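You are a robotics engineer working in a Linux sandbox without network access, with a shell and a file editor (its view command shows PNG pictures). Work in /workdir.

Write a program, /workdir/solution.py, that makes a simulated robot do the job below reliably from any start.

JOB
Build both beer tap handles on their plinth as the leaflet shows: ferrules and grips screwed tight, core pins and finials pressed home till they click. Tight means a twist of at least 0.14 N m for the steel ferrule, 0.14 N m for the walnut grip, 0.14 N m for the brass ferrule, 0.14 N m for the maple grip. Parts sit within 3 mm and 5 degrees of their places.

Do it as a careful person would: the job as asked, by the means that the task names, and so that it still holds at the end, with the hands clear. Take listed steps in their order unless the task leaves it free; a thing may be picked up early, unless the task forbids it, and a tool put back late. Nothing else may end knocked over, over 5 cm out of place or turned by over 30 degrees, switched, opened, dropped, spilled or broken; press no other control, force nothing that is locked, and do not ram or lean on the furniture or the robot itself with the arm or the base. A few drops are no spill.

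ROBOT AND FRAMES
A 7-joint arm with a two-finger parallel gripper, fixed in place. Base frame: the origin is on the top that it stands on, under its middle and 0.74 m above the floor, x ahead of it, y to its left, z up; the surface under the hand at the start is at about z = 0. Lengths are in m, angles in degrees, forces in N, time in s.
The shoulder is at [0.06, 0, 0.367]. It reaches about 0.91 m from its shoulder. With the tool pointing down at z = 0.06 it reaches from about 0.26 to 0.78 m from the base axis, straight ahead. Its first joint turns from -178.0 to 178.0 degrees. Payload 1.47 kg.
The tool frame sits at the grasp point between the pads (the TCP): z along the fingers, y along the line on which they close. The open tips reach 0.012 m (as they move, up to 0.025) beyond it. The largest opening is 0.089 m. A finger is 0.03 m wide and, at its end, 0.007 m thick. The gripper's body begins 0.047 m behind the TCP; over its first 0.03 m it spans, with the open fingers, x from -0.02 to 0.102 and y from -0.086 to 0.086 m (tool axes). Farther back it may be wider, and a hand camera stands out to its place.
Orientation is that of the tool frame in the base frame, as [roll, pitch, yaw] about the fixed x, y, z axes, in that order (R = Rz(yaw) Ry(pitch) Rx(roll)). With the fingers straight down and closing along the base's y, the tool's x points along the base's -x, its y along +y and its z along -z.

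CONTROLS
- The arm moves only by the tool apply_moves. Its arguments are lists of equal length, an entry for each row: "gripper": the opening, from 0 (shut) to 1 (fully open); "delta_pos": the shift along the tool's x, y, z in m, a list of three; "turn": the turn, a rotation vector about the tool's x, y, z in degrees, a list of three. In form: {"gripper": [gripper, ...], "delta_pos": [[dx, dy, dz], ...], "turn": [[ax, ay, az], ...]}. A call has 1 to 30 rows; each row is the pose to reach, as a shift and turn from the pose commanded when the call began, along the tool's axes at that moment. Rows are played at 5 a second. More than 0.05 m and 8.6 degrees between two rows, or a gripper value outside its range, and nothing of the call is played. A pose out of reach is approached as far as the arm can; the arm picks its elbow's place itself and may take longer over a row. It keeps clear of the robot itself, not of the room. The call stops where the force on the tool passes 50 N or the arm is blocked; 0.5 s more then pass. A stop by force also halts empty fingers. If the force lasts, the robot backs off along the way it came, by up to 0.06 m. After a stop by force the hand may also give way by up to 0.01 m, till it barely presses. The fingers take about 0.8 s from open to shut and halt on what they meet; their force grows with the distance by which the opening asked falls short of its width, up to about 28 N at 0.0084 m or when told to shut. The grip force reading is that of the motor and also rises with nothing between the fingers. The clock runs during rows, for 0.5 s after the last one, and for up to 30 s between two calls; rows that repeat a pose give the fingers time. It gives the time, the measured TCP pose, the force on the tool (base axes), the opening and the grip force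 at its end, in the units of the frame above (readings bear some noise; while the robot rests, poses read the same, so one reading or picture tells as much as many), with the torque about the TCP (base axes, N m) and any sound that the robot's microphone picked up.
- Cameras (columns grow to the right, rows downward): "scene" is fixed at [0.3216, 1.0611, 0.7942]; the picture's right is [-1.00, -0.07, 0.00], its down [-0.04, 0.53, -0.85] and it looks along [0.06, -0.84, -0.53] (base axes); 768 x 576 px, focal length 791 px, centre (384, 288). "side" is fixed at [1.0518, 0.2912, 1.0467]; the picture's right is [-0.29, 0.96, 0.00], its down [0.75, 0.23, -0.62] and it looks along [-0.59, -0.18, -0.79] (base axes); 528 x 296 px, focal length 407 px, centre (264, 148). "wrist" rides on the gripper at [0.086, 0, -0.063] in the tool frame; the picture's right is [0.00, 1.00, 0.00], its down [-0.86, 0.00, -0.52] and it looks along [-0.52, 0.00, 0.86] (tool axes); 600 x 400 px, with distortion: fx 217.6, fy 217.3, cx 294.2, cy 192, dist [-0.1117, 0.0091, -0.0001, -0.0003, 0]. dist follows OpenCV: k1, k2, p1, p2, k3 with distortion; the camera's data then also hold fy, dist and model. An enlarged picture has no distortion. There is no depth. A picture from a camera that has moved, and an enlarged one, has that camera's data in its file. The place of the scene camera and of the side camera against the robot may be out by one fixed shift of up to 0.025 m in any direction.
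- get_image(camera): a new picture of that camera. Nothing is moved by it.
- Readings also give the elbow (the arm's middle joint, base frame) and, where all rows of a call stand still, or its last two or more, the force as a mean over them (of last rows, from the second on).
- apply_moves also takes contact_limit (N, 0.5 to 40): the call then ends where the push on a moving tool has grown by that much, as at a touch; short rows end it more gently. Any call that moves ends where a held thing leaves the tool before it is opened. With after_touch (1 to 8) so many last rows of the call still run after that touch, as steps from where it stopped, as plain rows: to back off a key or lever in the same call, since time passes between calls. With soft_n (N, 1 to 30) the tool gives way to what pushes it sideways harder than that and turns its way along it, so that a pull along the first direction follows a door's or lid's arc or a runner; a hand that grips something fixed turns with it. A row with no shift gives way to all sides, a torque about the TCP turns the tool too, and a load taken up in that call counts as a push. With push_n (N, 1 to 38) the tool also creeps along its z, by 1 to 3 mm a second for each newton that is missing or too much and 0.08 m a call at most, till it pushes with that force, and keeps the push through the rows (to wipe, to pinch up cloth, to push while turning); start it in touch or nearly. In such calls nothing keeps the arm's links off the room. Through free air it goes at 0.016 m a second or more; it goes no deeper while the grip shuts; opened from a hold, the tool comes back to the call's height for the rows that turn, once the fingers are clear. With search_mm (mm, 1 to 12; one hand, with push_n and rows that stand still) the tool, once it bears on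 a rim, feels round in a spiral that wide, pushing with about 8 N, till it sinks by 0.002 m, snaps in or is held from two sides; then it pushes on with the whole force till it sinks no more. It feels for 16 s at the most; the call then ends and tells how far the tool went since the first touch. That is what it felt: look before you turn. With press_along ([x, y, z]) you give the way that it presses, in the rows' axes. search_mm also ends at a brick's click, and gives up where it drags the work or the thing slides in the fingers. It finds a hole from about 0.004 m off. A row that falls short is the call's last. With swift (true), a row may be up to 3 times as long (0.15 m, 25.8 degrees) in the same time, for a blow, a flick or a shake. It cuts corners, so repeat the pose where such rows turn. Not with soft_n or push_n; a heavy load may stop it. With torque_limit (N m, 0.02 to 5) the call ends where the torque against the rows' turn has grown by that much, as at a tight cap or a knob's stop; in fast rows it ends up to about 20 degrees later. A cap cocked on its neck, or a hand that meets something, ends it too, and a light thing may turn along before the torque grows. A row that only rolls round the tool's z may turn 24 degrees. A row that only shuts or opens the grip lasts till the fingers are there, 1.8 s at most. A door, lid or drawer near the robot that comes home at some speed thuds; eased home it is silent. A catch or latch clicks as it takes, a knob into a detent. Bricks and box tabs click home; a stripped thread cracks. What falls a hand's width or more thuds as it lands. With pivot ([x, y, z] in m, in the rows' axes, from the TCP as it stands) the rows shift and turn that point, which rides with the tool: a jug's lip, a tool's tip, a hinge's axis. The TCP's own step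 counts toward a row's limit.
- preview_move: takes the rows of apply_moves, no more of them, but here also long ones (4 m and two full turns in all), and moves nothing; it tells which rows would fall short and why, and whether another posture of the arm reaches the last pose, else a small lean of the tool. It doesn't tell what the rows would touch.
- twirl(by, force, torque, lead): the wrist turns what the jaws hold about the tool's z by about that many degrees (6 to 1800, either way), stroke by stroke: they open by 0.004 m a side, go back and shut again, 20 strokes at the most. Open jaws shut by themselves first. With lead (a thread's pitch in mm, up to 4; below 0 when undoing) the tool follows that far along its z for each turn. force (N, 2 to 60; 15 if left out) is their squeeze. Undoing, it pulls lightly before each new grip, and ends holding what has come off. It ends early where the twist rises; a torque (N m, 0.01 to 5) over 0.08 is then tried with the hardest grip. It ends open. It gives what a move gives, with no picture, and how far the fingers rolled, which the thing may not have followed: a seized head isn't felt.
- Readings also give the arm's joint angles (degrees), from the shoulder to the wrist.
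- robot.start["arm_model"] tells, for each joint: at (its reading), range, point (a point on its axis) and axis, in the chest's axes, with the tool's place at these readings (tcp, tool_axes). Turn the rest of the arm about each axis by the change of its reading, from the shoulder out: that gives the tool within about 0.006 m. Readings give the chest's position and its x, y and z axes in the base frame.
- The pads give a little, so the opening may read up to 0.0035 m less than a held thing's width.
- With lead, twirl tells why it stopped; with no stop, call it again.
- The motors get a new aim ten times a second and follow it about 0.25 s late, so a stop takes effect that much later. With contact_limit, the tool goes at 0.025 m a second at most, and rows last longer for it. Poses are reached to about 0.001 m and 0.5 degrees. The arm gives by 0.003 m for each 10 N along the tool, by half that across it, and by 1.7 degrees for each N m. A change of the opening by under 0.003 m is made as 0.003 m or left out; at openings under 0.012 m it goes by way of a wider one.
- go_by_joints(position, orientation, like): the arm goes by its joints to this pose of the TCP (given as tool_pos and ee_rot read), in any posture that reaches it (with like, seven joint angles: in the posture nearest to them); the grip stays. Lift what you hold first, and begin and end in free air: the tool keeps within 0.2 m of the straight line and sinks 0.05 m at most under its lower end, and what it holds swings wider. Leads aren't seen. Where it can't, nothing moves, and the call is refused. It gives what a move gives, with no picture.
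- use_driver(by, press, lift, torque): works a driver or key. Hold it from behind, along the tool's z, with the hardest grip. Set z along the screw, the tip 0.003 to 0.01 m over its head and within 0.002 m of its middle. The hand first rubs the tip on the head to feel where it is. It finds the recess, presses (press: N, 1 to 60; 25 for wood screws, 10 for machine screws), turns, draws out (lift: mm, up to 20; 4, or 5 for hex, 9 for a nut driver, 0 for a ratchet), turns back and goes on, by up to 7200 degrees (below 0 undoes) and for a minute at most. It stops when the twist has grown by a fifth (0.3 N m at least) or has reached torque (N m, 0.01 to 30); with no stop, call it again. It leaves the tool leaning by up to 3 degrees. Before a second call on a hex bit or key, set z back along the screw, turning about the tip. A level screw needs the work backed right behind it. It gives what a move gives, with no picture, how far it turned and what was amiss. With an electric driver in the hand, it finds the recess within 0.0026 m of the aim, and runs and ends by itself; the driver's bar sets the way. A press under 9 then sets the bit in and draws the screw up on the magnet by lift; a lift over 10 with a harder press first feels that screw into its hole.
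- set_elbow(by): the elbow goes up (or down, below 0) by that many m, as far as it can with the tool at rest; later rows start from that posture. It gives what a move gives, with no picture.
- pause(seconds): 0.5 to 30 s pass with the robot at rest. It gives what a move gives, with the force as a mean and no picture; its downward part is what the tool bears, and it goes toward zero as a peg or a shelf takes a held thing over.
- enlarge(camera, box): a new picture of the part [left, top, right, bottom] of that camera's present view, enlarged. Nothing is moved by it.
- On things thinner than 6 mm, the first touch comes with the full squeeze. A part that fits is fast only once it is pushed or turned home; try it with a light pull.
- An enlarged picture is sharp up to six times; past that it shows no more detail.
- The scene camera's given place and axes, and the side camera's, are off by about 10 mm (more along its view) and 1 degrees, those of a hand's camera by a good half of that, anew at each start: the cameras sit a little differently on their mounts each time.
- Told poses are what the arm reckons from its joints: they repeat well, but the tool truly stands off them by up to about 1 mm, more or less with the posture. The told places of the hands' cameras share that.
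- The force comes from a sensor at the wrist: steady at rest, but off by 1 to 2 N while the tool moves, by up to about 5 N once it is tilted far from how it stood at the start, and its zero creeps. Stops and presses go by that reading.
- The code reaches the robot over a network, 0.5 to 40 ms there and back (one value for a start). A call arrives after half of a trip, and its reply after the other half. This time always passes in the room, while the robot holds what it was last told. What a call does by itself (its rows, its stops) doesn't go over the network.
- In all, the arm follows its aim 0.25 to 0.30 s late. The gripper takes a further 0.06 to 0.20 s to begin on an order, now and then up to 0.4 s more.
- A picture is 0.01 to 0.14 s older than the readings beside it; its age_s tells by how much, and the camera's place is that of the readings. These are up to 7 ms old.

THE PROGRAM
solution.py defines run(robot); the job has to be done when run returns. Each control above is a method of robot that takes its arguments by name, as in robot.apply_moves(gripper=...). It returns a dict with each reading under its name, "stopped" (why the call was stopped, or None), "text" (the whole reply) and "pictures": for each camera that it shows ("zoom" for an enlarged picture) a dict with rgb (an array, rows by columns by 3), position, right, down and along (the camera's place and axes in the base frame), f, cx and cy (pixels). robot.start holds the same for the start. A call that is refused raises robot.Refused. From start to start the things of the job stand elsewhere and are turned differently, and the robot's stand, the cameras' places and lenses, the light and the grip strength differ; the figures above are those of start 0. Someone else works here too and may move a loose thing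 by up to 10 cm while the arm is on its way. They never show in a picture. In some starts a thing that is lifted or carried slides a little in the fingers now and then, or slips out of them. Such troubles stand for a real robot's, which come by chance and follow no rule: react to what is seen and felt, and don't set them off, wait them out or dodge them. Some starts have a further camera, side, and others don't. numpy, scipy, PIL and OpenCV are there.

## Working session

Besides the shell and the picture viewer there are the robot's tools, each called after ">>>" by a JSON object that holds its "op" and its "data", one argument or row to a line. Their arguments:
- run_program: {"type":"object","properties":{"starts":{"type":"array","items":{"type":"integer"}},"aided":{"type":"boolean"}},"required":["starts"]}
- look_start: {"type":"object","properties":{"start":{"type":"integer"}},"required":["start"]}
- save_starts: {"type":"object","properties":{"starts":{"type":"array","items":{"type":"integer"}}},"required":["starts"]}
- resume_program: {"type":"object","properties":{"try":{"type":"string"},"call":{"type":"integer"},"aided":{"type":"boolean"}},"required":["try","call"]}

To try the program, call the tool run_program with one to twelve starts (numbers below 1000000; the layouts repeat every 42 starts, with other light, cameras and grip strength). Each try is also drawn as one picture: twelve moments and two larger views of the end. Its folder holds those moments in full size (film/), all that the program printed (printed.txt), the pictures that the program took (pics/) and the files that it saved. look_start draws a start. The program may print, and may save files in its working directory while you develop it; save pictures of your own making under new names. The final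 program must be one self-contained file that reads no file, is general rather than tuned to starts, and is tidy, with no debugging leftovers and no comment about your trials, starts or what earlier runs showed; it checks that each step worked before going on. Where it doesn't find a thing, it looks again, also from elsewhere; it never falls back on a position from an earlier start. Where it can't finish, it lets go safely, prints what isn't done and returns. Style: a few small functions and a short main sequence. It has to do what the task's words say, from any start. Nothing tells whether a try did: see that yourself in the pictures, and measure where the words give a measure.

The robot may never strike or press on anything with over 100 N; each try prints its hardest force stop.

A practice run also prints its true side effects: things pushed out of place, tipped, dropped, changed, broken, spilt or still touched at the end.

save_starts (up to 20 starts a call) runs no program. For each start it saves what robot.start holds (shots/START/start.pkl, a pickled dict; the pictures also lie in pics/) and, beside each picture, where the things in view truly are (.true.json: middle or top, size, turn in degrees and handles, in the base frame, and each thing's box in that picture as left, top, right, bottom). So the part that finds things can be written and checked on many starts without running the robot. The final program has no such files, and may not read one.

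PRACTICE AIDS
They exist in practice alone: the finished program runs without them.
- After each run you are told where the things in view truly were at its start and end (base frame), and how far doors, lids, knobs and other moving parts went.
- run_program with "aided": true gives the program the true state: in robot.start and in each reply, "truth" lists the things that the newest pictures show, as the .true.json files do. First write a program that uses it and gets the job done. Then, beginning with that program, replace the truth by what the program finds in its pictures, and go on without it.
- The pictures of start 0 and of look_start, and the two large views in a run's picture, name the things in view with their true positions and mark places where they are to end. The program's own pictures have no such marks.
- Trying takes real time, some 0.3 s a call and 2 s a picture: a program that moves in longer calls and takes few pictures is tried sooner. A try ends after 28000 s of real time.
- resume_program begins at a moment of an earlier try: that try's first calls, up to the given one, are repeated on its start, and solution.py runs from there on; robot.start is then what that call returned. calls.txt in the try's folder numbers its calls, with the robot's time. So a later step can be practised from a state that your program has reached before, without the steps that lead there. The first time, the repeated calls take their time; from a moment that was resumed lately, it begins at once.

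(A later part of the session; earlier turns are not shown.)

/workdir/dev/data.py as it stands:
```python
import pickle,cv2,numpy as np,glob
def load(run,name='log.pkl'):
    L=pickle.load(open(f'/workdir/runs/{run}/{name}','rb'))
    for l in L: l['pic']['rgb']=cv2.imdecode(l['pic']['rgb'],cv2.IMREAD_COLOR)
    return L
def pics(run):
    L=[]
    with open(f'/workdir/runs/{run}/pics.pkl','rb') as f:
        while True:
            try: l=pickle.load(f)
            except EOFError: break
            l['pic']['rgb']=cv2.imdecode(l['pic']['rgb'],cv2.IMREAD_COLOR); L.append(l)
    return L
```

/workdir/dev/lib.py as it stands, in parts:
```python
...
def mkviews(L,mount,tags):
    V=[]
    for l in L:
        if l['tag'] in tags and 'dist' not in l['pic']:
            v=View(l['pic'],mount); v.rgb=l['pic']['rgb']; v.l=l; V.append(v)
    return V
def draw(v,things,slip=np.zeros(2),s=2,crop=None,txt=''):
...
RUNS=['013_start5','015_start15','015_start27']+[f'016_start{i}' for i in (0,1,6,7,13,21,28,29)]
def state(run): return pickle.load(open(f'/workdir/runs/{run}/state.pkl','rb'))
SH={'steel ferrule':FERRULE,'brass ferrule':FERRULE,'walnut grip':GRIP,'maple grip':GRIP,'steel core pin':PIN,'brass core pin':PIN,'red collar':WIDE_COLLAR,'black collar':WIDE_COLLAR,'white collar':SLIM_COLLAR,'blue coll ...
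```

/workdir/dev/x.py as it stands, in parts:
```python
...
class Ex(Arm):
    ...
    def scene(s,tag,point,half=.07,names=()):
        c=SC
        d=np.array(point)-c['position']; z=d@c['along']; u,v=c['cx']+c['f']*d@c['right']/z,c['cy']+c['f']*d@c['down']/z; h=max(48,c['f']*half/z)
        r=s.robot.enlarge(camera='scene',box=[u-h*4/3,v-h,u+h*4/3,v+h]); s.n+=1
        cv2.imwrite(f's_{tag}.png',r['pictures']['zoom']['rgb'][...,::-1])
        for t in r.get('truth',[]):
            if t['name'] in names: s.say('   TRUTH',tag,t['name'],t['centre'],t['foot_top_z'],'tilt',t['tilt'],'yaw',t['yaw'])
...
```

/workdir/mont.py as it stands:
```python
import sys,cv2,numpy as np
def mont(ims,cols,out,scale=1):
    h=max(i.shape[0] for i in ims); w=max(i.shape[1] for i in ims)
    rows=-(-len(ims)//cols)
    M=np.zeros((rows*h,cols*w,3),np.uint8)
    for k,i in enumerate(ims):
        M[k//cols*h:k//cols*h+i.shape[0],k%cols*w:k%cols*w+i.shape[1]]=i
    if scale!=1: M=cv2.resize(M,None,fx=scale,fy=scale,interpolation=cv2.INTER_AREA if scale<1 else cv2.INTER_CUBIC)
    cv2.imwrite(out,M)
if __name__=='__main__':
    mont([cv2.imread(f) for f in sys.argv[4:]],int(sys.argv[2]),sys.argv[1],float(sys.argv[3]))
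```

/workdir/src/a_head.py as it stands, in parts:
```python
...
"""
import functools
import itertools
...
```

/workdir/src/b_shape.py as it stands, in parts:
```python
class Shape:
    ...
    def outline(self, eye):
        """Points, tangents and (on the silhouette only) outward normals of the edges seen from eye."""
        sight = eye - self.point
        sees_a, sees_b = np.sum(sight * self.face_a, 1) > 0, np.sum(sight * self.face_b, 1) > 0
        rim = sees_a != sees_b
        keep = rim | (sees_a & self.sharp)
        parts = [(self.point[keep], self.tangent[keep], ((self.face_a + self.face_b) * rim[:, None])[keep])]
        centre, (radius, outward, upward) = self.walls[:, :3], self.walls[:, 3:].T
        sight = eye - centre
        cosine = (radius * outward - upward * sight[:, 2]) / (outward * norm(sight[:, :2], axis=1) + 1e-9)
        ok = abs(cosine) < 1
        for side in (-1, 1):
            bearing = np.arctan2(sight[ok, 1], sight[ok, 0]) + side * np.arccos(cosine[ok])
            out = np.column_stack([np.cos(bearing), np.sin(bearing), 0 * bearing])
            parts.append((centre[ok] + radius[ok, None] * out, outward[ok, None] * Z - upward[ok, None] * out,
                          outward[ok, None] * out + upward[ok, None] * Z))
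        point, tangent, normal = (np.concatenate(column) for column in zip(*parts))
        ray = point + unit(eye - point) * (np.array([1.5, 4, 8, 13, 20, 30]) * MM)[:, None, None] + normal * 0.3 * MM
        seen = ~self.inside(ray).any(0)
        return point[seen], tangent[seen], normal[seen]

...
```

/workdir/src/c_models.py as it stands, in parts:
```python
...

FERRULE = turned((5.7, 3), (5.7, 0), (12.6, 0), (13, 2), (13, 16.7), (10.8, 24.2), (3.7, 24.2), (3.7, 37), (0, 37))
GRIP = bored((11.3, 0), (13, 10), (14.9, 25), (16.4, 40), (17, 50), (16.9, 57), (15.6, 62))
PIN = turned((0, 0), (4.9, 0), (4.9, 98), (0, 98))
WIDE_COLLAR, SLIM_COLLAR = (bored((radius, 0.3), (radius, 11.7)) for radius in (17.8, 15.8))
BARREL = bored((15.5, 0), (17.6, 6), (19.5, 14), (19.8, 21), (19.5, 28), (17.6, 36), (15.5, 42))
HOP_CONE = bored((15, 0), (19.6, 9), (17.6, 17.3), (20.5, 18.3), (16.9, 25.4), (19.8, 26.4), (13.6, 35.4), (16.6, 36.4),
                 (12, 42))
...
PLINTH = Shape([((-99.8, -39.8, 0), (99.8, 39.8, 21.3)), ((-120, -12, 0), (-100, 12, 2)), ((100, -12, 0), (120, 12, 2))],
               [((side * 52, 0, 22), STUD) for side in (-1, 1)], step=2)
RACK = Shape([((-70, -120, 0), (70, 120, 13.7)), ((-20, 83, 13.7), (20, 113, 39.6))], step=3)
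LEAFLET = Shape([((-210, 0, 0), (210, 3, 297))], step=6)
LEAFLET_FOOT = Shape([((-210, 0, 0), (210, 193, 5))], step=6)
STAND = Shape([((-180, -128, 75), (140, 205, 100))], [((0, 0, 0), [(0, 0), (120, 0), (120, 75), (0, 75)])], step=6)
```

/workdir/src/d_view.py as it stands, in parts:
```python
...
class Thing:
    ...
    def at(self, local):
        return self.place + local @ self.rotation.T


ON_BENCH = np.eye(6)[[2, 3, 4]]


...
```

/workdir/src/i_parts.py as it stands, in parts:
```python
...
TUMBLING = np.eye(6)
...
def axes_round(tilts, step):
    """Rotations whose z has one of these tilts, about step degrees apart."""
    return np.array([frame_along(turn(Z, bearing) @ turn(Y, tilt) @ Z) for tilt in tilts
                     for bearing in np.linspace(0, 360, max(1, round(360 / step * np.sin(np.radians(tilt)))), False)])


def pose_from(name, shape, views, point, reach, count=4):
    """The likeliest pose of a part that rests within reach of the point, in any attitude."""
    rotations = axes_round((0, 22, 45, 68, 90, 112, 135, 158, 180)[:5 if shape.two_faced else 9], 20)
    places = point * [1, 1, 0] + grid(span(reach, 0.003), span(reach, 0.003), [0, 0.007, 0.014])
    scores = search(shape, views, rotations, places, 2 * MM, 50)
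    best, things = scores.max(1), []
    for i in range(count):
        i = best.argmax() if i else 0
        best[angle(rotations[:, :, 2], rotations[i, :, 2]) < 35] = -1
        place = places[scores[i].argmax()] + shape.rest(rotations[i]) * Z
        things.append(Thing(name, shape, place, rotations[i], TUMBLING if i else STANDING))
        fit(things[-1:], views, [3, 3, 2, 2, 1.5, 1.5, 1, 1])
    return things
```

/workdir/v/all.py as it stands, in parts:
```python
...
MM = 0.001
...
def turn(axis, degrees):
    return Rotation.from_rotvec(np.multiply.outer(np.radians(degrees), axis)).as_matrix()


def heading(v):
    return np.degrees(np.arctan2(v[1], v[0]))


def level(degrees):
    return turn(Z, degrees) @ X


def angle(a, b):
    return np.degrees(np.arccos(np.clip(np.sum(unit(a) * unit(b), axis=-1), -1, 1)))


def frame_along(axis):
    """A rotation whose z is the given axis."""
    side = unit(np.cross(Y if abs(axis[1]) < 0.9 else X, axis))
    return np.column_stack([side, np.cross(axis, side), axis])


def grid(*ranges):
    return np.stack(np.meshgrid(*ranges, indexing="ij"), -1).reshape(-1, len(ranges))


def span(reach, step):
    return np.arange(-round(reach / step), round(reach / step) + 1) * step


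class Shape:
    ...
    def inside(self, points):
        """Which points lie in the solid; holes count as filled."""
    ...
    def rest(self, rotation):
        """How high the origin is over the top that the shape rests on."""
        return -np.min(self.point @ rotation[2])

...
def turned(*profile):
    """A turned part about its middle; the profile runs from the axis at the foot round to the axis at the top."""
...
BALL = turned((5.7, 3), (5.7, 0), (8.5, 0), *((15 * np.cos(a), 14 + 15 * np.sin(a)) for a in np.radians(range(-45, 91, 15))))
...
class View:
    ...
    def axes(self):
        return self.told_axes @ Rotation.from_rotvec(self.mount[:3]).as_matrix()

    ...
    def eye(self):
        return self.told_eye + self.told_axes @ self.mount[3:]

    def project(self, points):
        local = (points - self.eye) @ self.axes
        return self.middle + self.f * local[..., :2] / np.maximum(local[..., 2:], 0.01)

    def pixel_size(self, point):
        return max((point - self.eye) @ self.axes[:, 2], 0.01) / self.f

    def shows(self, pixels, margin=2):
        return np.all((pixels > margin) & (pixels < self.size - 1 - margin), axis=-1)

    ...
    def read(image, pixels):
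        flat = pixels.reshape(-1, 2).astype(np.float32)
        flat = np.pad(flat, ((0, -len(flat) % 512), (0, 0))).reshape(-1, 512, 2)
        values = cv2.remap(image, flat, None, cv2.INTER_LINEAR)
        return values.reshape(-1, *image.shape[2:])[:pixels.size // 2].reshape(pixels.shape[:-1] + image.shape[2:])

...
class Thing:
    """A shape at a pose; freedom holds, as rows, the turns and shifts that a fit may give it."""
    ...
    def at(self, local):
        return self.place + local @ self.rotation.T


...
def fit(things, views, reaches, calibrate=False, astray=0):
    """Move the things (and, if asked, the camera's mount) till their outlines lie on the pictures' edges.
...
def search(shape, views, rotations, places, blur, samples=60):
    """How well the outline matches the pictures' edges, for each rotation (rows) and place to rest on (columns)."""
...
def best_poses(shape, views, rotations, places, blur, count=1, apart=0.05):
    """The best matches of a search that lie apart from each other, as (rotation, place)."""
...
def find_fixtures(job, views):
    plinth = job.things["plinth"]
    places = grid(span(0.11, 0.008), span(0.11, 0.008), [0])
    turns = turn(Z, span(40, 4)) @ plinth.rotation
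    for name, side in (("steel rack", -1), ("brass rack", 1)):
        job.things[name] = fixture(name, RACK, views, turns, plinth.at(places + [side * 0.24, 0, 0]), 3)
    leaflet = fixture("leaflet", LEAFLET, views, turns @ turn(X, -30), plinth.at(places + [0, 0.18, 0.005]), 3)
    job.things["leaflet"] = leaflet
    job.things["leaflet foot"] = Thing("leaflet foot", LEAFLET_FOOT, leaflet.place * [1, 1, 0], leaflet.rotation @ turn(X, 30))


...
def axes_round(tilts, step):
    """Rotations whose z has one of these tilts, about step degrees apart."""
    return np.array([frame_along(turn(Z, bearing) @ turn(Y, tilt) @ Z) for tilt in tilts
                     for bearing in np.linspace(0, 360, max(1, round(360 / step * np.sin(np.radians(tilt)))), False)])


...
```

View /workdir/v/a.png

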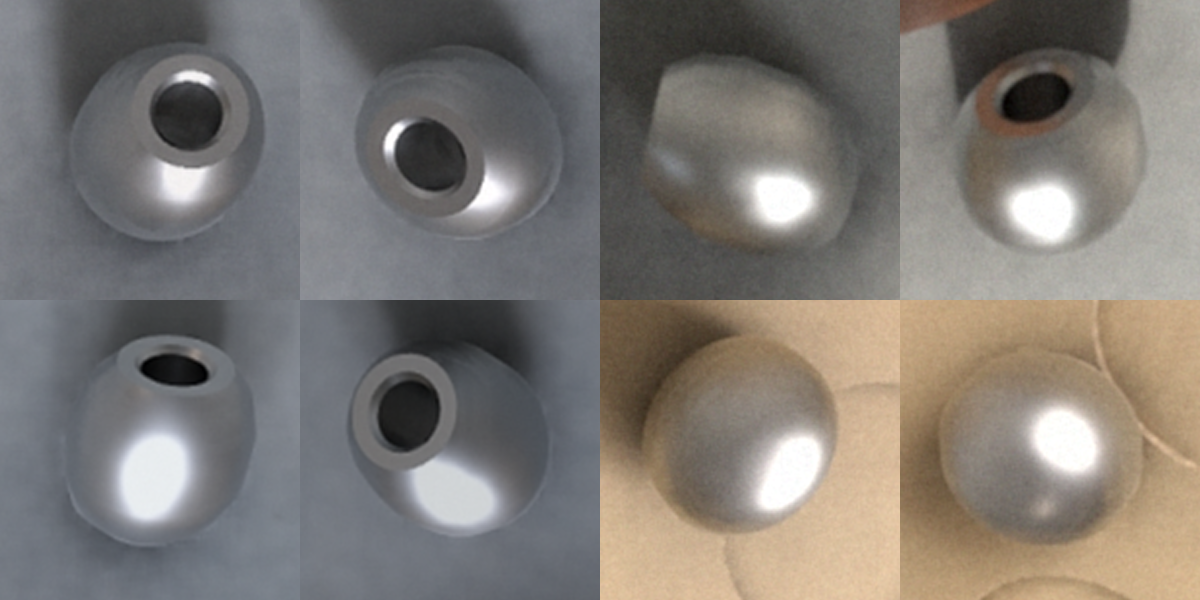

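```bash
cd /workdir && python3 - <<'E'
p='src/c_models.py'; s=open(p).read()
i=s.index("BALL ="); j=s.index("ACORN =")
s=s[:i]+"BALL = turned((5.2, 3), (5.2, 0), (8, 0), (12.3, 6), *((15 * np.cos(a), 15 + 15 * np.sin(a)) for a in np.radians(range(-18, 91, 18))))\n"+s[j:]
open(p,'w').write(s)
E
cat >> src/i_parts.py <<'E'


def hole_seen(thing, views):
    """The attitude in which the hole in the part's foot would lie on a dark spot in the pictures, if there is one."""
    rotations = axes_round(range(60, 181, 8), 8)
    rings = np.multiply.outer([0.003, 0.0072], level(np.arange(0, 360, 30))) - thing.shape.length / 2 * Z
    points = thing.place + np.einsum("rij,abj->rabi", rotations, rings)
    total = np.zeros(len(rotations))
    for view in views:
        inner, outer = np.quantile(view.read(view.tones, view.project(points))[..., 0], [0.75, 0.25], axis=2)
        total += (angle(rotations[:, :, 2], thing.place - view.eye) < 75) * (outer[:, 1] - inner[:, 0] - 0.1)
    return rotations[total.argmax()], total.max()
E
cat > dev/g9.py <<'E'
from lib import *
ims=[]
for run in RUNS:
    S=state(run); L=pics(run)
    for n in ('steel finial','brass finial'):
        c=np.array(S['truth'][n]['centre']); V=mkviews(L,S['mount'],[n])
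        t=pose_from(n,SH[n],V,c,.009,1)[0]; R,sc=hole_seen(t,V)
        print(run,n,round(sc,2),round(angle(R[:,2],Z)),S['truth'][n]['tilt'],round(t.score,2),end=' | ')
        if sc>.15:
            t.rotation=R; t.freedom=TUMBLING; fit([t],V,[2,2,1.5,1.5,1,1,1]); print(round(t.score,2),round(angle(t.axis,Z)),end='')
        if (sc>.15 or '21' in run) and 'steel' in n: ims+=[draw(v,[t],s=3,crop=.022) for v in V]
    print()
mont(ims,4,'v/a.png',.75)
E
python3 dev/g9.py
```

```text
013_start5 steel finial 0.07 116 0 0.64 | 013_start5 brass finial 0.0 60 0 0.77 | 
015_start15 steel finial 0.0 60 0 0.52 | 015_start15 brass finial 0.06 100 90 0.32 | 
015_start27 steel finial 0.05 156 0 0.58 | 015_start27 brass finial 0.0 60 0 0.76 | 
016_start0 steel finial 1.19 172 180 0.75 | 0.61 175016_start0 brass finial 0.0 60 0 0.76 | 
016_start1 steel finial 0.0 60 0 0.65 | 016_start1 brass finial 0.0 60 0 0.7 | 
016_start6 steel finial 0.74 124 113 0.42 | 0.48 118016_start6 brass finial 0.0 60 0 0.69 | 
016_start7 steel finial 0.77 156 141 0.48 | 0.49 152016_start7 brass finial 0.08 108 16 0.48 | 
016_start13 steel finial 0.0 60 0 0.39 | 016_start13 brass finial 0.04 116 0 0.7 | 
016_start21 steel finial 0.01 132 0 0.55 | 016_start21 brass finial 0.0 60 0 0.76 | 
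016_start28 steel finial 0.01 124 0 0.5 | 016_start28 brass finial 0.0 60 0 0.79 | 
016_start29 steel finial 0.0 60 0 0.57 | 016_start29 brass finial 0.0 60 0 0.76 | 
```

View /workdir/v/a.png

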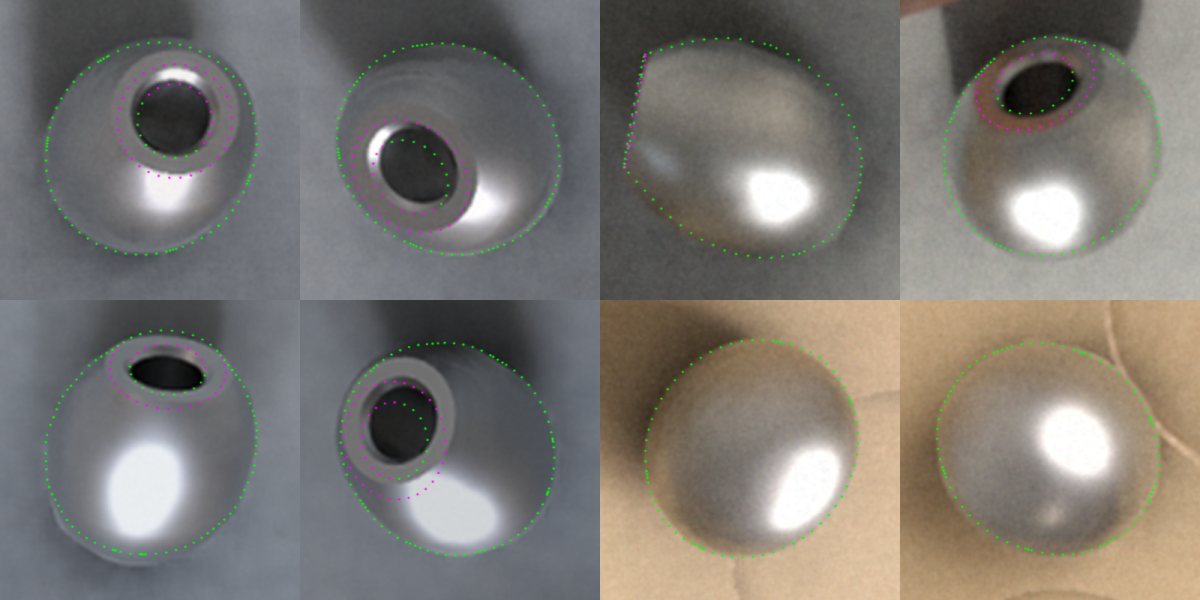

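```bash
cd /workdir && sed -i 's/np.array(\[1.5, 4, 8, 13, 20, 30\])/np.array([2.5, 5, 8, 13, 20, 30])/' src/b_shape.py && cat > dev/g10.py <<'E'
from lib import *
cv2.setNumThreads(1)
D=[]; n='steel finial'
for run in ('016_start0','016_start6','016_start7','016_start21','013_start5','016_start1','015_start27'):
    S=state(run); L=pics(run); c=np.array(S['truth'][n]['centre']); V=mkviews(L,S['mount'],[n])
    t=pose_from(n,SH[n],V,c,.009,1)[0]; R,sc=hole_seen(t,V); tt=S['truth'][n]['tilt']
    if sc>.15:
        t.rotation=frame_along(turn(Z,heading(R[:,2]))@turn(Y,tt)@Z); t.freedom=np.eye(6)
    D.append((t,V,tt))
print(S['truth'][n])
def mk(p): return turned((p[0],4),(p[0],p[1]),(p[2],0),(p[3],0),(p[4],5),(p[5],10),(p[6],15),(p[7],20),(p[8],25),(p[9],28.3),(p[10],p[11]),(0,p[11]))
def cost(p,keep=False):
    sh=mk(p); s=0
    for t,V,tt in D:
        u=Thing(n,sh,t.place,t.rotation,t.freedom); fit([u],V,[2,1.5,1] if not keep else [3,3,2,2,2,1.5,1.5,1,1]); s+=u.score*(2 if tt else 1)
        if keep: t.place,t.rotation,t.shape,t.score=u.place,u.rotation,sh,u.score
    return s/10
p=np.array([5.2,1.1,6.3,8.2,11.8,14.2,15,14.1,11.2,7,3,30]); cost(p,True); best=cost(p)
for step in (.5,.3,.2):
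    for i in range(len(p)):
        for sg in (1,-1):
            while True:
                q=p.copy(); q[i]+=sg*step; c=cost(q)
                if c>best+.001: p,best=q,c
                else: break
    cost(p,True); best=cost(p); print(p.round(1),best)
print([(round(angle(t.axis,Z)),tt,round(float(t.score),2)) for t,V,tt in D])
mont([draw(v,[t],s=3,crop=.022) for t,V,_ in D[:4] for v in V],4,'v/a.png',.75)
E
time python3 dev/g10.py
```

```text
{'name': 'steel finial', 'centre': [0.154, 0.272, 0.029], 'size': [0.029, 0.029, 0.029], 'yaw': -90.0, 'tilt': 0, 'foot_top_z': [0.014, 0.043]}
[ 4.2  1.1  6.3  8.7 12.8 14.2 14.5 14.1 11.2  7.5  3.  29.5] 0.6551590708075923
[ 4.2  0.8  6.3  8.7 12.8 14.2 14.5 13.8 11.5  7.5  3.  29.5] 0.6655025265760255
[ 5.   1.   6.1  8.9 12.8 14.2 14.5 13.8 11.5  7.5  3.  29.3] 0.7043629299690665
[(179, 180, 0.74), (114, 113, 0.67), (142, 141, 0.72), (0, 0, 0.65), (0, 0, 0.76), (0, 0, 0.7), (0, 0, 0.69)]
real	0m13.015s
user	0m12.929s
sys	0m0.236s
```

View /workdir/v/a.png

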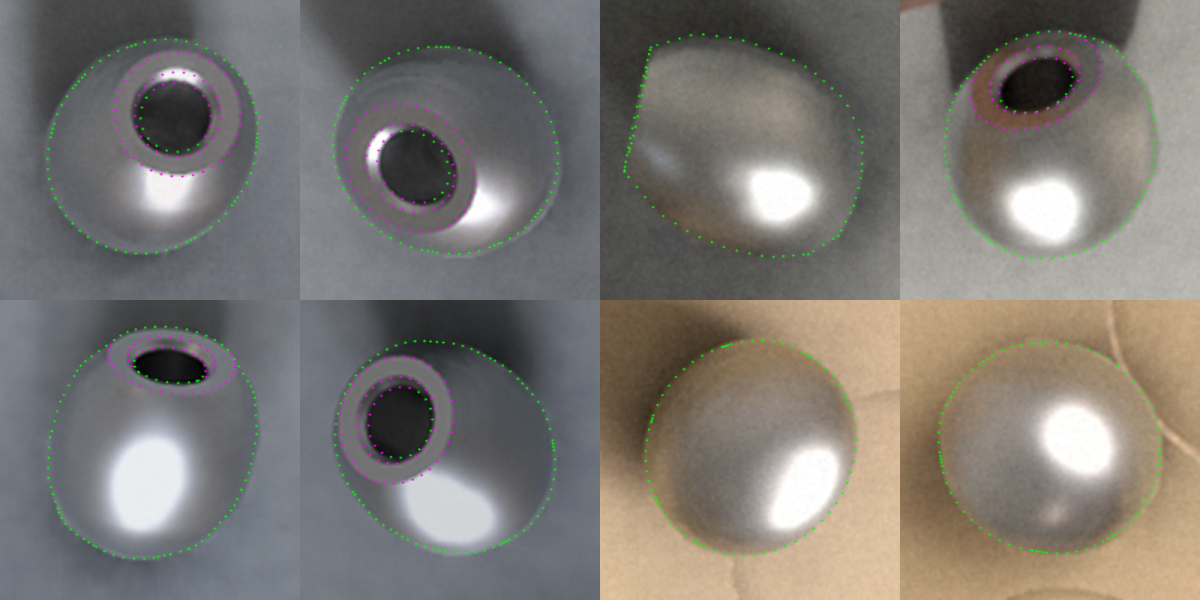

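```bash
cd /workdir && python3 - <<'E'
p='src/c_models.py'; s=open(p).read()
i=s.index("BALL ="); j=s.index("STUD =")
s=s[:i]+"""BALL = turned(*SOCKET, (8.9, 0), (12.8, 5), (14.2, 10), (14.5, 15), (13.8, 20), (11.5, 25), (7.5, 28.3), (3, 29.3), (0, 29.3))
ACORN = turned(*SOCKET, (11, 0), (13.6, 4), (14, 9), (13.6, 14), (12.1, 20), (9.6, 25), (5.2, 29.5), (0, 32))
"""+s[j:]
s=s.replace("FERRULE = turned(","SOCKET = (5, 4), (5, 1), (6.1, 0)\nFERRULE = turned(")
open(p,'w').write(s)
p='src/i_parts.py'; s=open(p).read()
s=s.replace("[3, 3, 2, 2, 1.5, 1.5, 1, 1])","[3, 3, 3, 2, 2, 2, 1.5, 1.5, 1, 1])")
open(p,'w').write(s)
E
cat > dev/g11.py <<'E'
from lib import *
from multiprocessing import Pool
def one(run):
    S=state(run); L=pics(run); ref=pickle.load(open(f'runs/{run}/ref.pkl','rb')); out=[]
    V=mkviews(L,S['mount'],['survey'])
    pl=Thing('p',PLINTH,*S['things']['plinth']); 
    g=pl.at(grid(np.arange(-.4,.4,.02),np.arange(-.3,.15,.02),[0]))
    tt=np.concatenate([v.read(v.tones,v.project(g))[v.shows(v.project(g))] for v in V]); bench=np.median(tt,0)
    for n,(p,R) in ref.items():
        ins=[];outs=[]
        for v in V:
            c=v.project(p)
            if not v.shows(c,25) or angle(v.eye-p,Z)>42: continue
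            ring=level(np.arange(0,360,20))[:,:2]/v.pixel_size(p)
            ins.append(np.median(v.read(v.tones,c+np.r_[ring*.0075,ring*.0095]),0)); outs.append(np.median(v.read(v.tones,c+ring*.03),0))
        if ins: out.append((run,n,np.median(ins,0),np.median(outs,0),bench,len(ins)))
        else: print('unseen',run,n)
    return out
if __name__=='__main__':
    cv2.setNumThreads(1)
    R=sum(Pool(2).map(one,RUNS),[])
    print(np.array([r[4] for r in R if r[1]=='red collar']).T.round(2))
    for n in SH:
        a=np.array([np.r_[r[2][0]-r[3][0],r[2][1:]-r[4][1:],r[5]] for r in R if r[1]==n])
        if len(a): print(f'{n:16}',*[f'{np.median(c):5.2f} [{c.min():5.2f},{c.max():5.2f}]' for c in a.T])
E
export OMP_NUM_THREADS=1 OPENBLAS_NUM_THREADS=1; python3 dev/g7.py | grep -v "steel finial \[" | head -12; python3 dev/g11.py
```

```text
start5 wooden hop cone [-1.2  0.2 -3.3] 176 7 0.45 [(0, 0.44, 44), (176, 0.45, 51), (141, 0.32, 8), (136, 0.3, 2)]
start6 steel ferrule [-0.7  0.7  0.6] 89 90 0.38 [(0, 0.15, -24), (89, 0.38, 12), (158, 0.12, -26), (67, 0.13, -23)]
start6 maple grip [-0.2  3.5  1.6] 69 85 0.45 [(0, 0.14, -33), (69, 0.45, 29), (115, 0.36, 10), (88, 0.19, -22)]
start6 brass finial [-2.2 -0.5 -4.3] 14 0 0.72 [(0, 0.7, 31), (14, 0.72, 35), (41, 0.51, 19), (43, 0.55, 23)]
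start7 brass finial [ 6.2 -2.7 -0.7] 61 16 0.44 [(0, 0.45, 12), (51, 0.31, 1), (61, 0.44, 13), (42, 0.33, 3)]
start21 brass finial [ 0.6  2.6 -3.9] 0 0 0.76 [(0, 0.76, 34), (48, 0.51, 19), (45, 0.45, 14), (46, 0.48, 17)]
start29 steel ferrule [-0.5  0.5 -0.9] 86 90 0.37 [(0, 0.18, -19), (161, 0.27, -4), (86, 0.37, 10), (157, 0.26, -6)]
start29 wooden barrel [-2.4  1.1  0.7] 86 86 0.39 [(0, 0.22, -16), (86, 0.39, 15), (94, 0.39, 16), (72, 0.26, -8)]
steel ferrule [-0.1  0.4 -0.4] [0.9 1.  0.7] 0.51
brass ferrule [ 0.2  0.3 -0.4] [0.8 1.9 0.5] 0.57
walnut grip [ 0.7 -0.1 -0.6] [1.2 1.1 1. ] 0.76
maple grip [ 0.4 -0.2  0.2] [0.9 1.3 0.4] 0.72
[[ 4.89  5.13  5.08  4.93  4.91  4.98  4.88  4.7   5.13  5.01  4.82]
 [-0.    0.02  0.04 -0.    0.02  0.02 -0.02  0.05  0.03 -0.01  0.04]
 [ 0.   -0.03 -0.02  0.02 -0.01 -0.04  0.03 -0.11 -0.02  0.   -0.  ]]
steel ferrule    -0.11 [-0.32, 0.21]  0.01 [-0.00, 0.04] -0.01 [-0.05, 0.01]  7.00 [ 4.00,10.00]
brass ferrule    -0.19 [-0.44, 0.04]  0.26 [ 0.21, 0.27] -0.84 [-0.92,-0.75]  6.00 [ 3.00, 9.00]
walnut grip      -0.17 [-0.44, 0.09]  0.33 [ 0.30, 0.38] -0.23 [-0.29,-0.17]  6.00 [ 3.00, 9.00]
maple grip        0.39 [ 0.30, 0.59]  0.15 [ 0.11, 0.16] -0.24 [-0.27,-0.21]  8.00 [ 4.00,10.00]
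red collar       -0.49 [-0.60,-0.12]  0.94 [ 0.76, 1.02] -0.06 [-0.09,-0.04]  4.00 [ 3.00,10.00]
black collar     -0.71 [-1.08,-0.58]  0.02 [-0.00, 0.04]  0.02 [-0.02, 0.04]  7.00 [ 3.00,11.00]
white collar      0.40 [ 0.14, 0.54]  0.03 [-0.02, 0.06] -0.04 [-0.08, 0.00]  6.00 [ 3.00, 9.00]
blue collar      -0.28 [-0.58,-0.22] -0.35 [-0.39,-0.21]  0.50 [ 0.40, 0.53]  7.00 [ 6.00,10.00]
wooden barrel    -0.13 [-0.50, 0.02]  0.31 [ 0.28, 0.32] -0.40 [-0.41,-0.33]  6.00 [ 4.00, 9.00]
wooden hop cone  -0.27 [-0.46, 0.05] -0.32 [-0.34,-0.30] -0.67 [-0.71,-0.55]  7.00 [ 4.00,11.00]
steel finial     -0.03 [-0.37, 0.22]  0.01 [ 0.00, 0.04] -0.01 [-0.06, 0.01]  6.00 [ 3.00, 9.00]
brass finial     -0.46 [-0.70,-0.24]  0.26 [ 0.24, 0.33] -0.91 [-0.97,-0.85]  6.00 [ 4.00,11.00]
```

```bash
cd /workdir && cat > src/i_parts.py <<'E'


# ---------------------------------------------------------------- finding the parts

TUMBLING, STANDING = np.eye(6), np.eye(6)[3:]
RESTS = [0, 0.007, 0.014]


def axes_round(tilts, step):
    """Rotations whose z has one of these tilts, about step degrees apart."""
    return np.array([frame_along(turn(Z, bearing) @ turn(Y, tilt) @ Z) for tilt in tilts
                     for bearing in np.linspace(0, 360, max(1, round(360 / step * np.sin(np.radians(tilt)))), False)])


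def hole_seen(thing, views):
    """The attitude that lays the hole in the part's foot on a dark spot in the pictures, or None."""
    rotations = axes_round(range(60, 181, 8), 8)
    rings = np.multiply.outer([0.003, 0.0072], level(np.arange(0, 360, 30))) - thing.shape.length / 2 * Z
    points = thing.place + np.einsum("rij,abj->rabi", rotations, rings)
    total = np.zeros(len(rotations))
    for view in views:
        light, dark = np.quantile(view.read(view.tones, view.project(points))[..., 0], [0.75, 0.25], axis=2)
        total += (angle(rotations[:, :, 2], thing.place - view.eye) < 75) * (dark[:, 1] - light[:, 0] - 0.1)
    return rotations[total.argmax()] if total.max() > 0.25 else None


def measured(name, views, place, rotation, freedom):
    thing = Thing(name, PARTS[name].shape, place, rotation, freedom)
    fit([thing], views, [3, 3, 3, 2, 2, 2, 1.5, 1.5, 1, 1])
    return thing


def pose_from(name, views, point, reach, guesses=5):
    """The likeliest pose of a part that rests within reach of the point, in any attitude; upright if in doubt."""
    shape = PARTS[name].shape
    tilts = (0, 22, 45, 68, 90, 112, 135, 158, 180)[:1 if shape is BALL else 5 if shape.two_faced else 9]
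    rotations = axes_round(tilts, min(22, 0.9 / shape.length))
    places = point * [1, 1, 0] + grid(span(reach, 0.003), span(reach, 0.003), RESTS)
    scores = search(shape, views, rotations, places, 2 * MM, 50)
    poses = [(places[j] + shape.rest(rotation) * Z, rotation) for j, rotation in zip(scores.argmax(1), rotations)]
    upright = measured(name, views, *poses[0], STANDING)
    if shape is BALL:
        rotation = hole_seen(upright, views)
        return upright if rotation is None else measured(name, views, upright.place, rotation, TUMBLING)
    best, things = scores.max(1), []
    for _ in range(guesses):
        i = best.argmax()
        best[angle(rotations[:, :, 2], rotations[i, :, 2]) < 21] = -1
        things.append(measured(name, views, *poses[i], TUMBLING))
    other = max(things, key=lambda thing: thing.evidence)
    return other if other.evidence > upright.evidence + 8 + 0.1 * abs(upright.evidence) else upright


def tones_at(views, points, spread):
    """The middling lightness (against the surroundings), colour and edginess that the views show round each point."""
    seen = []
    for view in views:
        pixels, size = view.project(points), np.median((points[::7] - view.eye) @ view.axes[:, 2]) / view.f
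        size = max(size, 0.1 / view.f)
        tones = cv2.GaussianBlur(view.tones, (0, 0), spread / size)
        tones[..., 0] -= cv2.blur(view.tones[..., 0], (int(0.09 / size),) * 2)
        edgy = cv2.blur(cv2.magnitude(*cv2.split(view.crests)), (int(0.044 / size),) * 2) / size * MM
        values = view.read(np.dstack([tones, edgy]), pixels)
        seen.append(np.where(view.shows(pixels, 0.015 / size)[:, None] & ~view.blocked(points)[:, None], values, np.inf))
    seen = np.sort(seen, axis=0)
    count = np.isfinite(seen[..., 0]).sum(0)
    return seen[count // 2 * (count < len(views)) + (count == len(views)) * ((count - 1) // 2), np.arange(len(points))]
E
echo
```

```text
(no output)
```

```bash
cd /workdir && cat > dev/g12.py <<'E'
from lib import *
run=sys.argv[1]; S=state(run); L=pics(run); V=mkviews(L,S['mount'],['survey'])
mont([v.rgb[...,::-1] for v in V],4,'v/a.png',.6)
E
python3 dev/g12.py 016_start13
```

```text
(no output)
```

View /workdir/v/a.png

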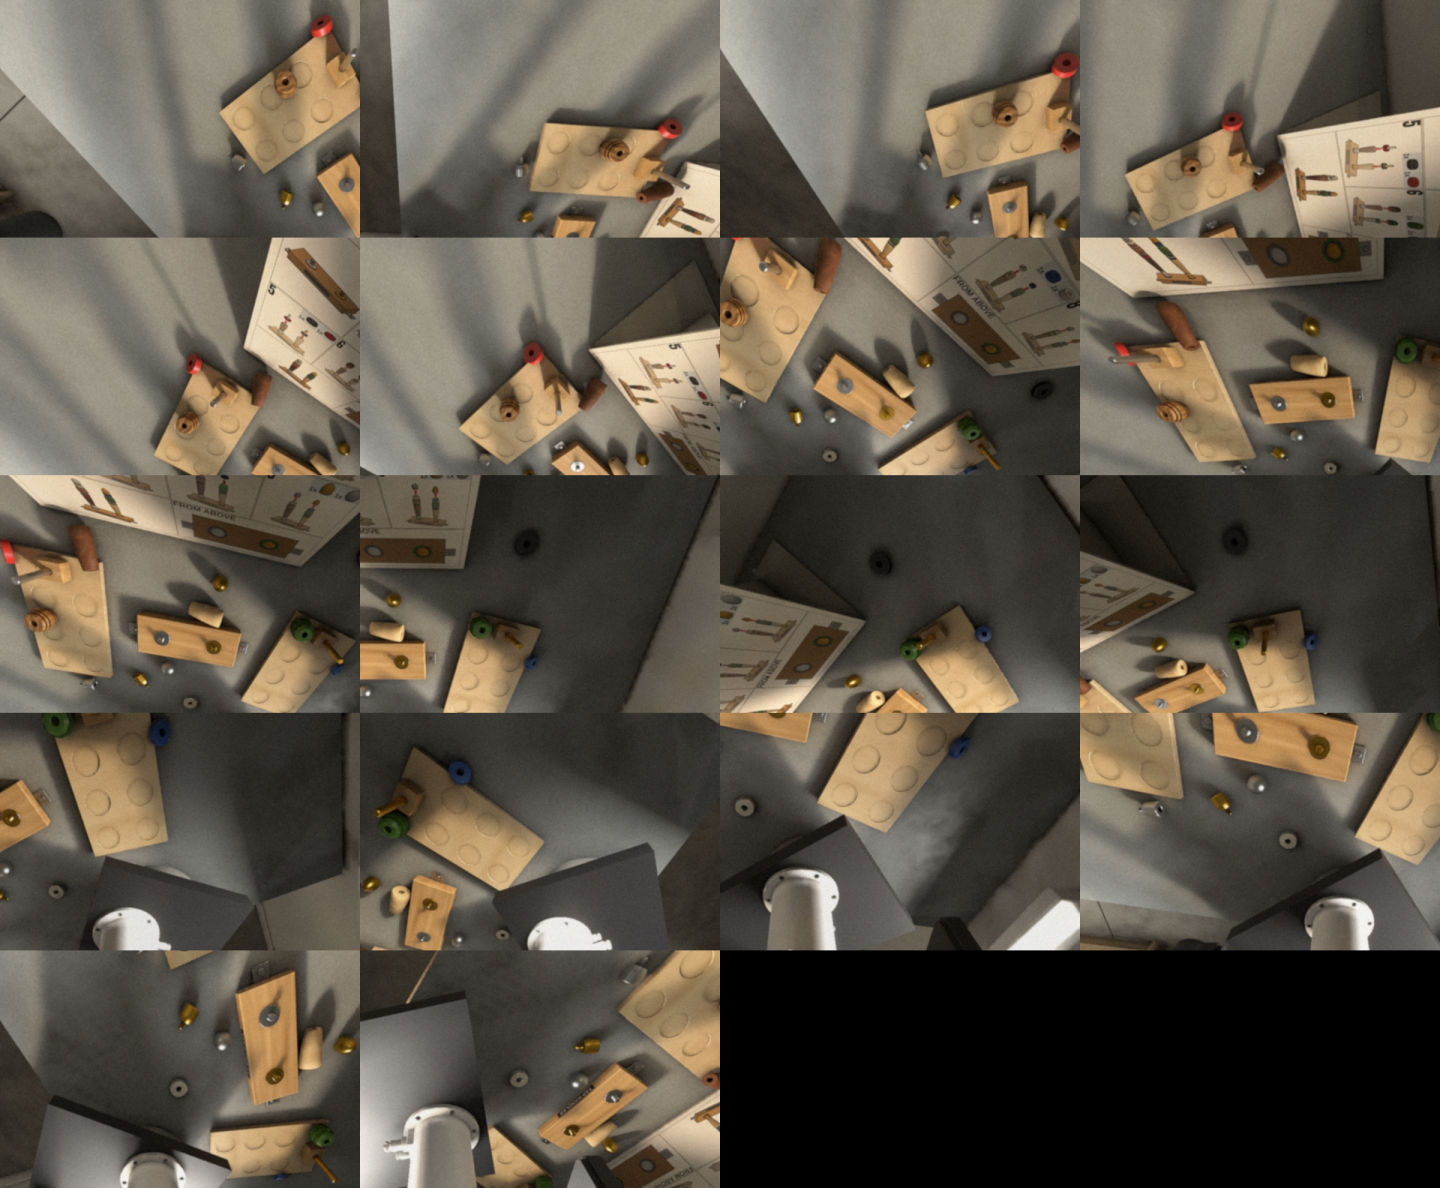

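```bash
cd /workdir && python3 - <<'E'
p='src/c_models.py'; s=open(p).read()
s+='''
Part = collections.namedtuple("Part", "name side shape foot colour")
STEEL, BRASS = (-0.05, 0.01, -0.01), (-0.3, 0.26, -0.85)
PARTS = {name: Part(name, side, shape, foot * MM, np.array(colour)) for name, side, shape, foot, colour in (
    ("steel ferrule", -1, FERRULE, 24, STEEL), ("brass ferrule", 1, FERRULE, 24, BRASS),
    ("walnut grip", -1, GRIP, 48, (-0.17, 0.33, -0.23)), ("maple grip", 1, GRIP, 48, (0.3, 0.15, -0.24)),
    ("steel pin", -1, PIN, 92, STEEL), ("brass pin", 1, PIN, 92, BRASS),
    ("red collar", -1, WIDE_COLLAR, 110, (-0.45, 0.92, -0.06)), ("black collar", 1, WIDE_COLLAR, 110, (-0.75, 0.02, 0.02)),
    ("barrel", -1, BARREL, 122, (-0.15, 0.31, -0.39)), ("hop cone", 1, HOP_CONE, 122, (-0.25, -0.32, -0.66)),
    ("white collar", -1, SLIM_COLLAR, 164, (0.4, 0.03, -0.04)), ("blue collar", 1, SLIM_COLLAR, 164, (-0.3, -0.34, 0.49)),
    ("steel finial", -1, BALL, 176, STEEL), ("brass finial", 1, ACORN, 176, BRASS))}
'''
open(p,'w').write(s)
p='src/a_head.py'; s=open(p).read()
s=s.replace("import functools","import collections\nimport functools"); open(p,'w').write(s)
p='dev/lib.py'; s=open(p).read()
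s+='''
TN={'steel pin':'steel core pin','brass pin':'brass core pin','barrel':'wooden barrel','hop cone':'wooden hop cone'}
tn=lambda n:TN.get(n,n)
class FakeJob(Job):
    def __init__(s,things):
        s.held=None; s.grey=np.zeros(3); s.built=[]
        sh={'stand':STAND,'plinth':PLINTH,'steel rack':RACK,'brass rack':RACK,'leaflet':LEAFLET,'leaflet foot':LEAFLET_FOOT}
        s.things={n:Thing(n,sh[n] if n in sh else PARTS[n].shape,*v) for n,v in things.items()}
'''
open(p,'w').write(s)
E
cat > src/i_parts.py <<'E'


# ---------------------------------------------------------------- finding the parts

TUMBLING, STANDING = np.eye(6), np.eye(6)[3:]


def axes_round(tilts, step):
    """Rotations whose z has one of these tilts, about step degrees apart."""
    return np.array([frame_along(turn(Z, bearing) @ turn(Y, tilt) @ Z) for tilt in tilts
                     for bearing in np.linspace(0, 360, max(1, round(360 / step * np.sin(np.radians(tilt)))), False)])


def top_heights(job, points):
    """How high the bench, a rack or the plinth is at each point."""
    heights = np.zeros(len(points))
    for name, top in (("steel rack", 0.0135), ("brass rack", 0.0135), ("plinth", 0.022)):
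        heights[job.things[name].covers(points * [1, 1, 0] + 0.01 * Z)] = top
    return heights


def resting_places(job, point, reach, step):
    """Places within reach of a point, at all heights at which a part may rest or lean there."""
    flat = grid(span(reach, step), span(reach, step), [0]) + point * [1, 1, 0]
    tops = top_heights(job, point + grid(span(reach + 0.025, 0.01), span(reach + 0.025, 0.01), [0]))
    return np.concatenate([flat + z * Z for z in np.linspace(tops.min(), tops.max(), round(np.ptp(tops) / 0.007) + 1)])


def hole_seen(thing, views):
    """The attitude that lays the hole in the part's foot on a dark spot in the pictures, or None."""
    rotations = axes_round(range(60, 181, 8), 8)
    rings = np.multiply.outer([0.003, 0.0072], level(np.arange(0, 360, 30))) - thing.shape.length / 2 * Z
    points = thing.place + np.einsum("rij,abj->rabi", rotations, rings)
    total = np.zeros(len(rotations))
    for view in views:
        light, dark = np.quantile(view.read(view.tones, view.project(points))[..., 0], [0.75, 0.25], axis=2)
        total += (angle(rotations[:, :, 2], thing.place - view.eye) < 75) * (dark[:, 1] - light[:, 0] - 0.1)
    return rotations[total.argmax()] if total.max() > 0.25 else None


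def measured(name, views, place, rotation, freedom, reaches=(3, 3, 3, 2, 2, 2, 1.5, 1.5, 1, 1)):
    thing = Thing(name, PARTS[name].shape, place, rotation, freedom)
    fit([thing], views, reaches)
    return thing


def pose_from(job, name, views, point, reach, guesses=5):
    """The likeliest pose of a part that rests within reach of the point, in any attitude; upright if in doubt."""
    shape = PARTS[name].shape
    tilts = (0, 22, 45, 68, 90, 112, 135, 158, 180)[:1 if shape is BALL else 5 if shape.two_faced else 9]
    rotations, places = axes_round(tilts, min(22, 0.9 / shape.length)), resting_places(job, point, reach, 0.003)
    scores = search(shape, views, rotations, places, 2 * MM, 50)
    poses = [(places[j] + shape.rest(rotation) * Z, rotation) for j, rotation in zip(scores.argmax(1), rotations)]
    upright = measured(name, views, *poses[0], STANDING)
    if shape is BALL:
        rotation = hole_seen(upright, views)
        return upright if rotation is None else measured(name, views, upright.place, rotation, TUMBLING)
    best, things = scores.max(1), []
    for _ in range(guesses):
        i = best.argmax()
        best[angle(rotations[:, :, 2], rotations[i, :, 2]) < 21] = -1
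        things.append(measured(name, views, *poses[i], TUMBLING))
    other = max(things, key=lambda thing: thing.evidence)
    return other if other.evidence > upright.evidence + 8 + 0.1 * abs(upright.evidence) else upright


def colour_misfit(name, tones):
    """How unlike the part these tones (lightness against the surroundings, and colour) are; 1 is about normal."""
    colour = PARTS[name].colour
    return np.sum(((tones - colour) / np.r_[0.35, 0.06 + 0.12 * norm(colour[1:]) * np.ones(2)]) ** 2, axis=-1)


def merit(job, thing, views):
    """How well both outline and colour fit."""
    ring, tones = level(np.arange(0, 360, 20))[:, :2], []
    for view in views:
        pixel, size = view.project(thing.place), view.pixel_size(thing.place)
        inner, outer = (np.median(view.read(view.tones, pixel + ring * radius / size), axis=0)
                        for radius in (min(0.008, thing.shape.radius / 2 + 0.001), 0.03))
        tones.append(inner - job.grey - [outer[0], 0, 0])
    return thing.score - 0.03 * colour_misfit(thing.name, np.median(tones, axis=0))


def views_of(views, point, most=5):
    """The views that show a point best."""
    showing = [view for view in views if view.shows(view.project(point), 0.025 / view.pixel_size(point))]
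    return sorted(showing, key=lambda view: angle(view.eye - point, Z))[:most]


def middling_looks(views, points):
    """For each point: the median, over the views, of lightness, colour and the amount of edges round it."""
    seen = []
    for view in views:
        pixels, size = view.project(points), view.eye[2] / view.f
        tones = cv2.GaussianBlur(view.tones, (0, 0), 0.003 / size)
        tones[..., 0] -= cv2.blur(view.tones[..., 0], (int(0.09 / size),) * 2)
        edges = cv2.blur(cv2.magnitude(*cv2.split(view.crests)), (int(0.044 / size),) * 2) * 0.044 ** 2 / size
        seen.append(np.where(view.shows(pixels)[:, None], view.read(np.dstack([tones, edges]), pixels), np.float32(9)))
    seen = np.sort(seen, axis=0)
    return seen[np.maximum(np.sum(seen[..., 0] < 9, axis=0) - 1, 0) // 2, np.arange(len(points))]


def candidates(job, name, views, spots, tile=0.05):
    """Fits of a part at the likeliest places in the tiles that hold any of the spots."""
    shape, rough, found = PARTS[name].shape, [], []
    rotations = axes_round((0,) if shape is BALL else (90,) if shape is PIN else (0, 90) if shape is GRIP else (0, 45, 90),
                           min(40, 1 / shape.length))
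    for middle in np.unique(np.round(spots * [1, 1, 0] / tile), axis=0) * tile:
        places, near = resting_places(job, middle, tile / 2, 0.005), views_of(views, middle, 4)
        if len(near) > 1:
            for rotation, place in best_poses(shape, near, rotations, places, 3 * MM, 2, 0.025):
                thing = measured(name, near, place, rotation, STANDING, (4, 3, 2))
                rough.append((merit(job, thing, near), thing.place))
    for _, place in sorted(rough, key=lambda pair: -pair[0]):
        near = views_of(views, place)
        if len(found) < 3 and len(near) > 1 and all(norm(place - thing.place) > 0.02 for _, thing in found):
            thing = pose_from(job, name, near, place, 0.006, 3)
            found.append((merit(job, thing, near), thing))
    return found


def detect(job, names, views, points):
    """Find the named parts among these points of the bench; each thing seen is given to the part that it fits best."""
    for name in names:
        job.things.pop(name, None)
    for other in ("leaflet foot", "stand"):
        points = points[~job.things[other].covers(points + 0.002 * Z)]
    points = points + np.outer(top_heights(job, points) + 0.016, Z)
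    looks = middling_looks(views, points)
    found = [pair for name in names for pair in candidates(
        job, name, views, points[(colour_misfit(name, looks[:, :3] - job.grey) < 4) & (looks[:, 3] > 0.045)])]
    for worth, thing in sorted(found, key=lambda pair: -pair[0]):
        taken = any(other.covers(thing.place) for other in job.things.values())
        if worth > 0.2 and thing.name not in job.things and not taken:
            job.things[thing.name] = thing
    return found
E
python3 - <<'E'
p='/workdir/src/d_view.py'; s=open(p).read()
s=s.replace('''        return self.place + local @ self.rotation.T
''','''        return self.place + local @ self.rotation.T

    def covers(self, points):
        return self.shape.inside((points - self.place) @ self.rotation)
''')
open(p,'w').write(s)
E
cat > dev/g13.py <<'E'
from lib import *
from multiprocessing import Pool
def one(run):
    S=state(run); L=pics(run); V=mkviews(L,S['mount'],['survey']); job=FakeJob(S['things']); t0=time.process_time(); out=[]
    pts=job.things['plinth'].at(grid(span(.52,.005),np.arange(-.4,.3,.005),[0]))
    lk=middling_looks(V,pts[::9]); job.grey=np.median(lk[lk[:,0]<9],0)[:3]*[0,1,1]
    names=[n for n in PARTS if 'pin' not in n]
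    F=detect(job,names,V,pts)
    for n in names:
        t=S['truth'][tn(n)]; c=np.array(t['centre']); fs=[(w,x) for w,x in F if x.name==n]
        good=max([w for w,x in fs if norm(x.place-c)<.008]+[-1]); bad=max([w for w,x in fs if norm(x.place-c)>=.008]+[-1])
        x=job.things.get(n); e=norm(x.place-c)*1000 if x else -1; tl=angle(x.axis,Z) if x else -1
        if x and x.shape.two_faced: tl=min(tl,180-tl); t['tilt']=min(t['tilt'],180-t['tilt'])
        if not x or e>5 or abs(tl-t['tilt'])>12 or good-bad<.08 or good<.33: out.append(f'  {n}: err {e:.0f} tilt {tl:.0f}/{t["tilt"]} good {good:.2f} bad {bad:.2f}')
    pickle.dump({n:(t.place,t.rotation) for n,t in job.things.items()},open(f'runs/{run}/scene.pkl','wb'))
    return f'{run} {time.process_time()-t0:.0f}s '+'\n'.join(['']+out)
if __name__=='__main__':
    cv2.setNumThreads(1)
    for o in Pool(2).imap(one,sys.argv[1:] or RUNS): print(o,flush=True)
E
export OMP_NUM_THREADS=1 OPENBLAS_NUM_THREADS=1; time python3 dev/g13.py
```

```text
013_start5 186s 
  steel ferrule: err 1 tilt 93/90 good 0.37 bad 0.33
  brass ferrule: err 3 tilt 100/90 good 0.38 bad 0.37
  steel finial: err 2 tilt 0/0 good 0.48 bad 0.62
  brass finial: err 2 tilt 0/0 good 0.63 bad 0.57
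015_start15 188s 
  steel ferrule: err 207 tilt 0/90 good 0.36 bad 0.25
  brass ferrule: err 274 tilt 28/90 good 0.31 bad 0.32
  steel finial: err 206 tilt 0/0 good -1.00 bad 0.66
  brass finial: err 1 tilt 67/90 good 0.53 bad 0.57
015_start27 151s 
  steel ferrule: err 265 tilt 89/90 good -1.00 bad 0.31
  brass ferrule: err 4 tilt 88/90 good 0.46 bad 0.47
  steel finial: err 83 tilt 0/0 good 0.39 bad 0.63
  brass finial: err 4 tilt 0/0 good 0.58 bad 0.69
016_start0 162s 
  steel ferrule: err -1 tilt -1/90 good -1.00 bad 0.31
  brass ferrule: err 10 tilt 166/90 good -1.00 bad 0.41
  steel finial: err 3 tilt 180/180 good 0.46 bad 0.64
  brass finial: err 3 tilt 0/0 good 0.68 bad 0.67
016_start1 161s 
  steel ferrule: err 421 tilt 90/142 good -1.00 bad 0.28
  brass ferrule: err 2 tilt 86/90 good 0.40 bad 0.42
  steel finial: err 1 tilt 0/0 good 0.43 bad 0.65
  brass finial: err 2 tilt 0/0 good 0.48 bad 0.61
016_start6 165s 
  steel ferrule: err -1 tilt -1/90 good -1.00 bad 0.34
  brass ferrule: err 2 tilt 93/90 good 0.30 bad 0.45
  steel finial: err 244 tilt 0/113 good 0.43 bad 0.63
  brass finial: err 2 tilt 0/0 good 0.56 bad 0.56
Still running in the background as job /tmp/bash_jobs.1000/3fbfd1e57abc (pid 3626).
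```

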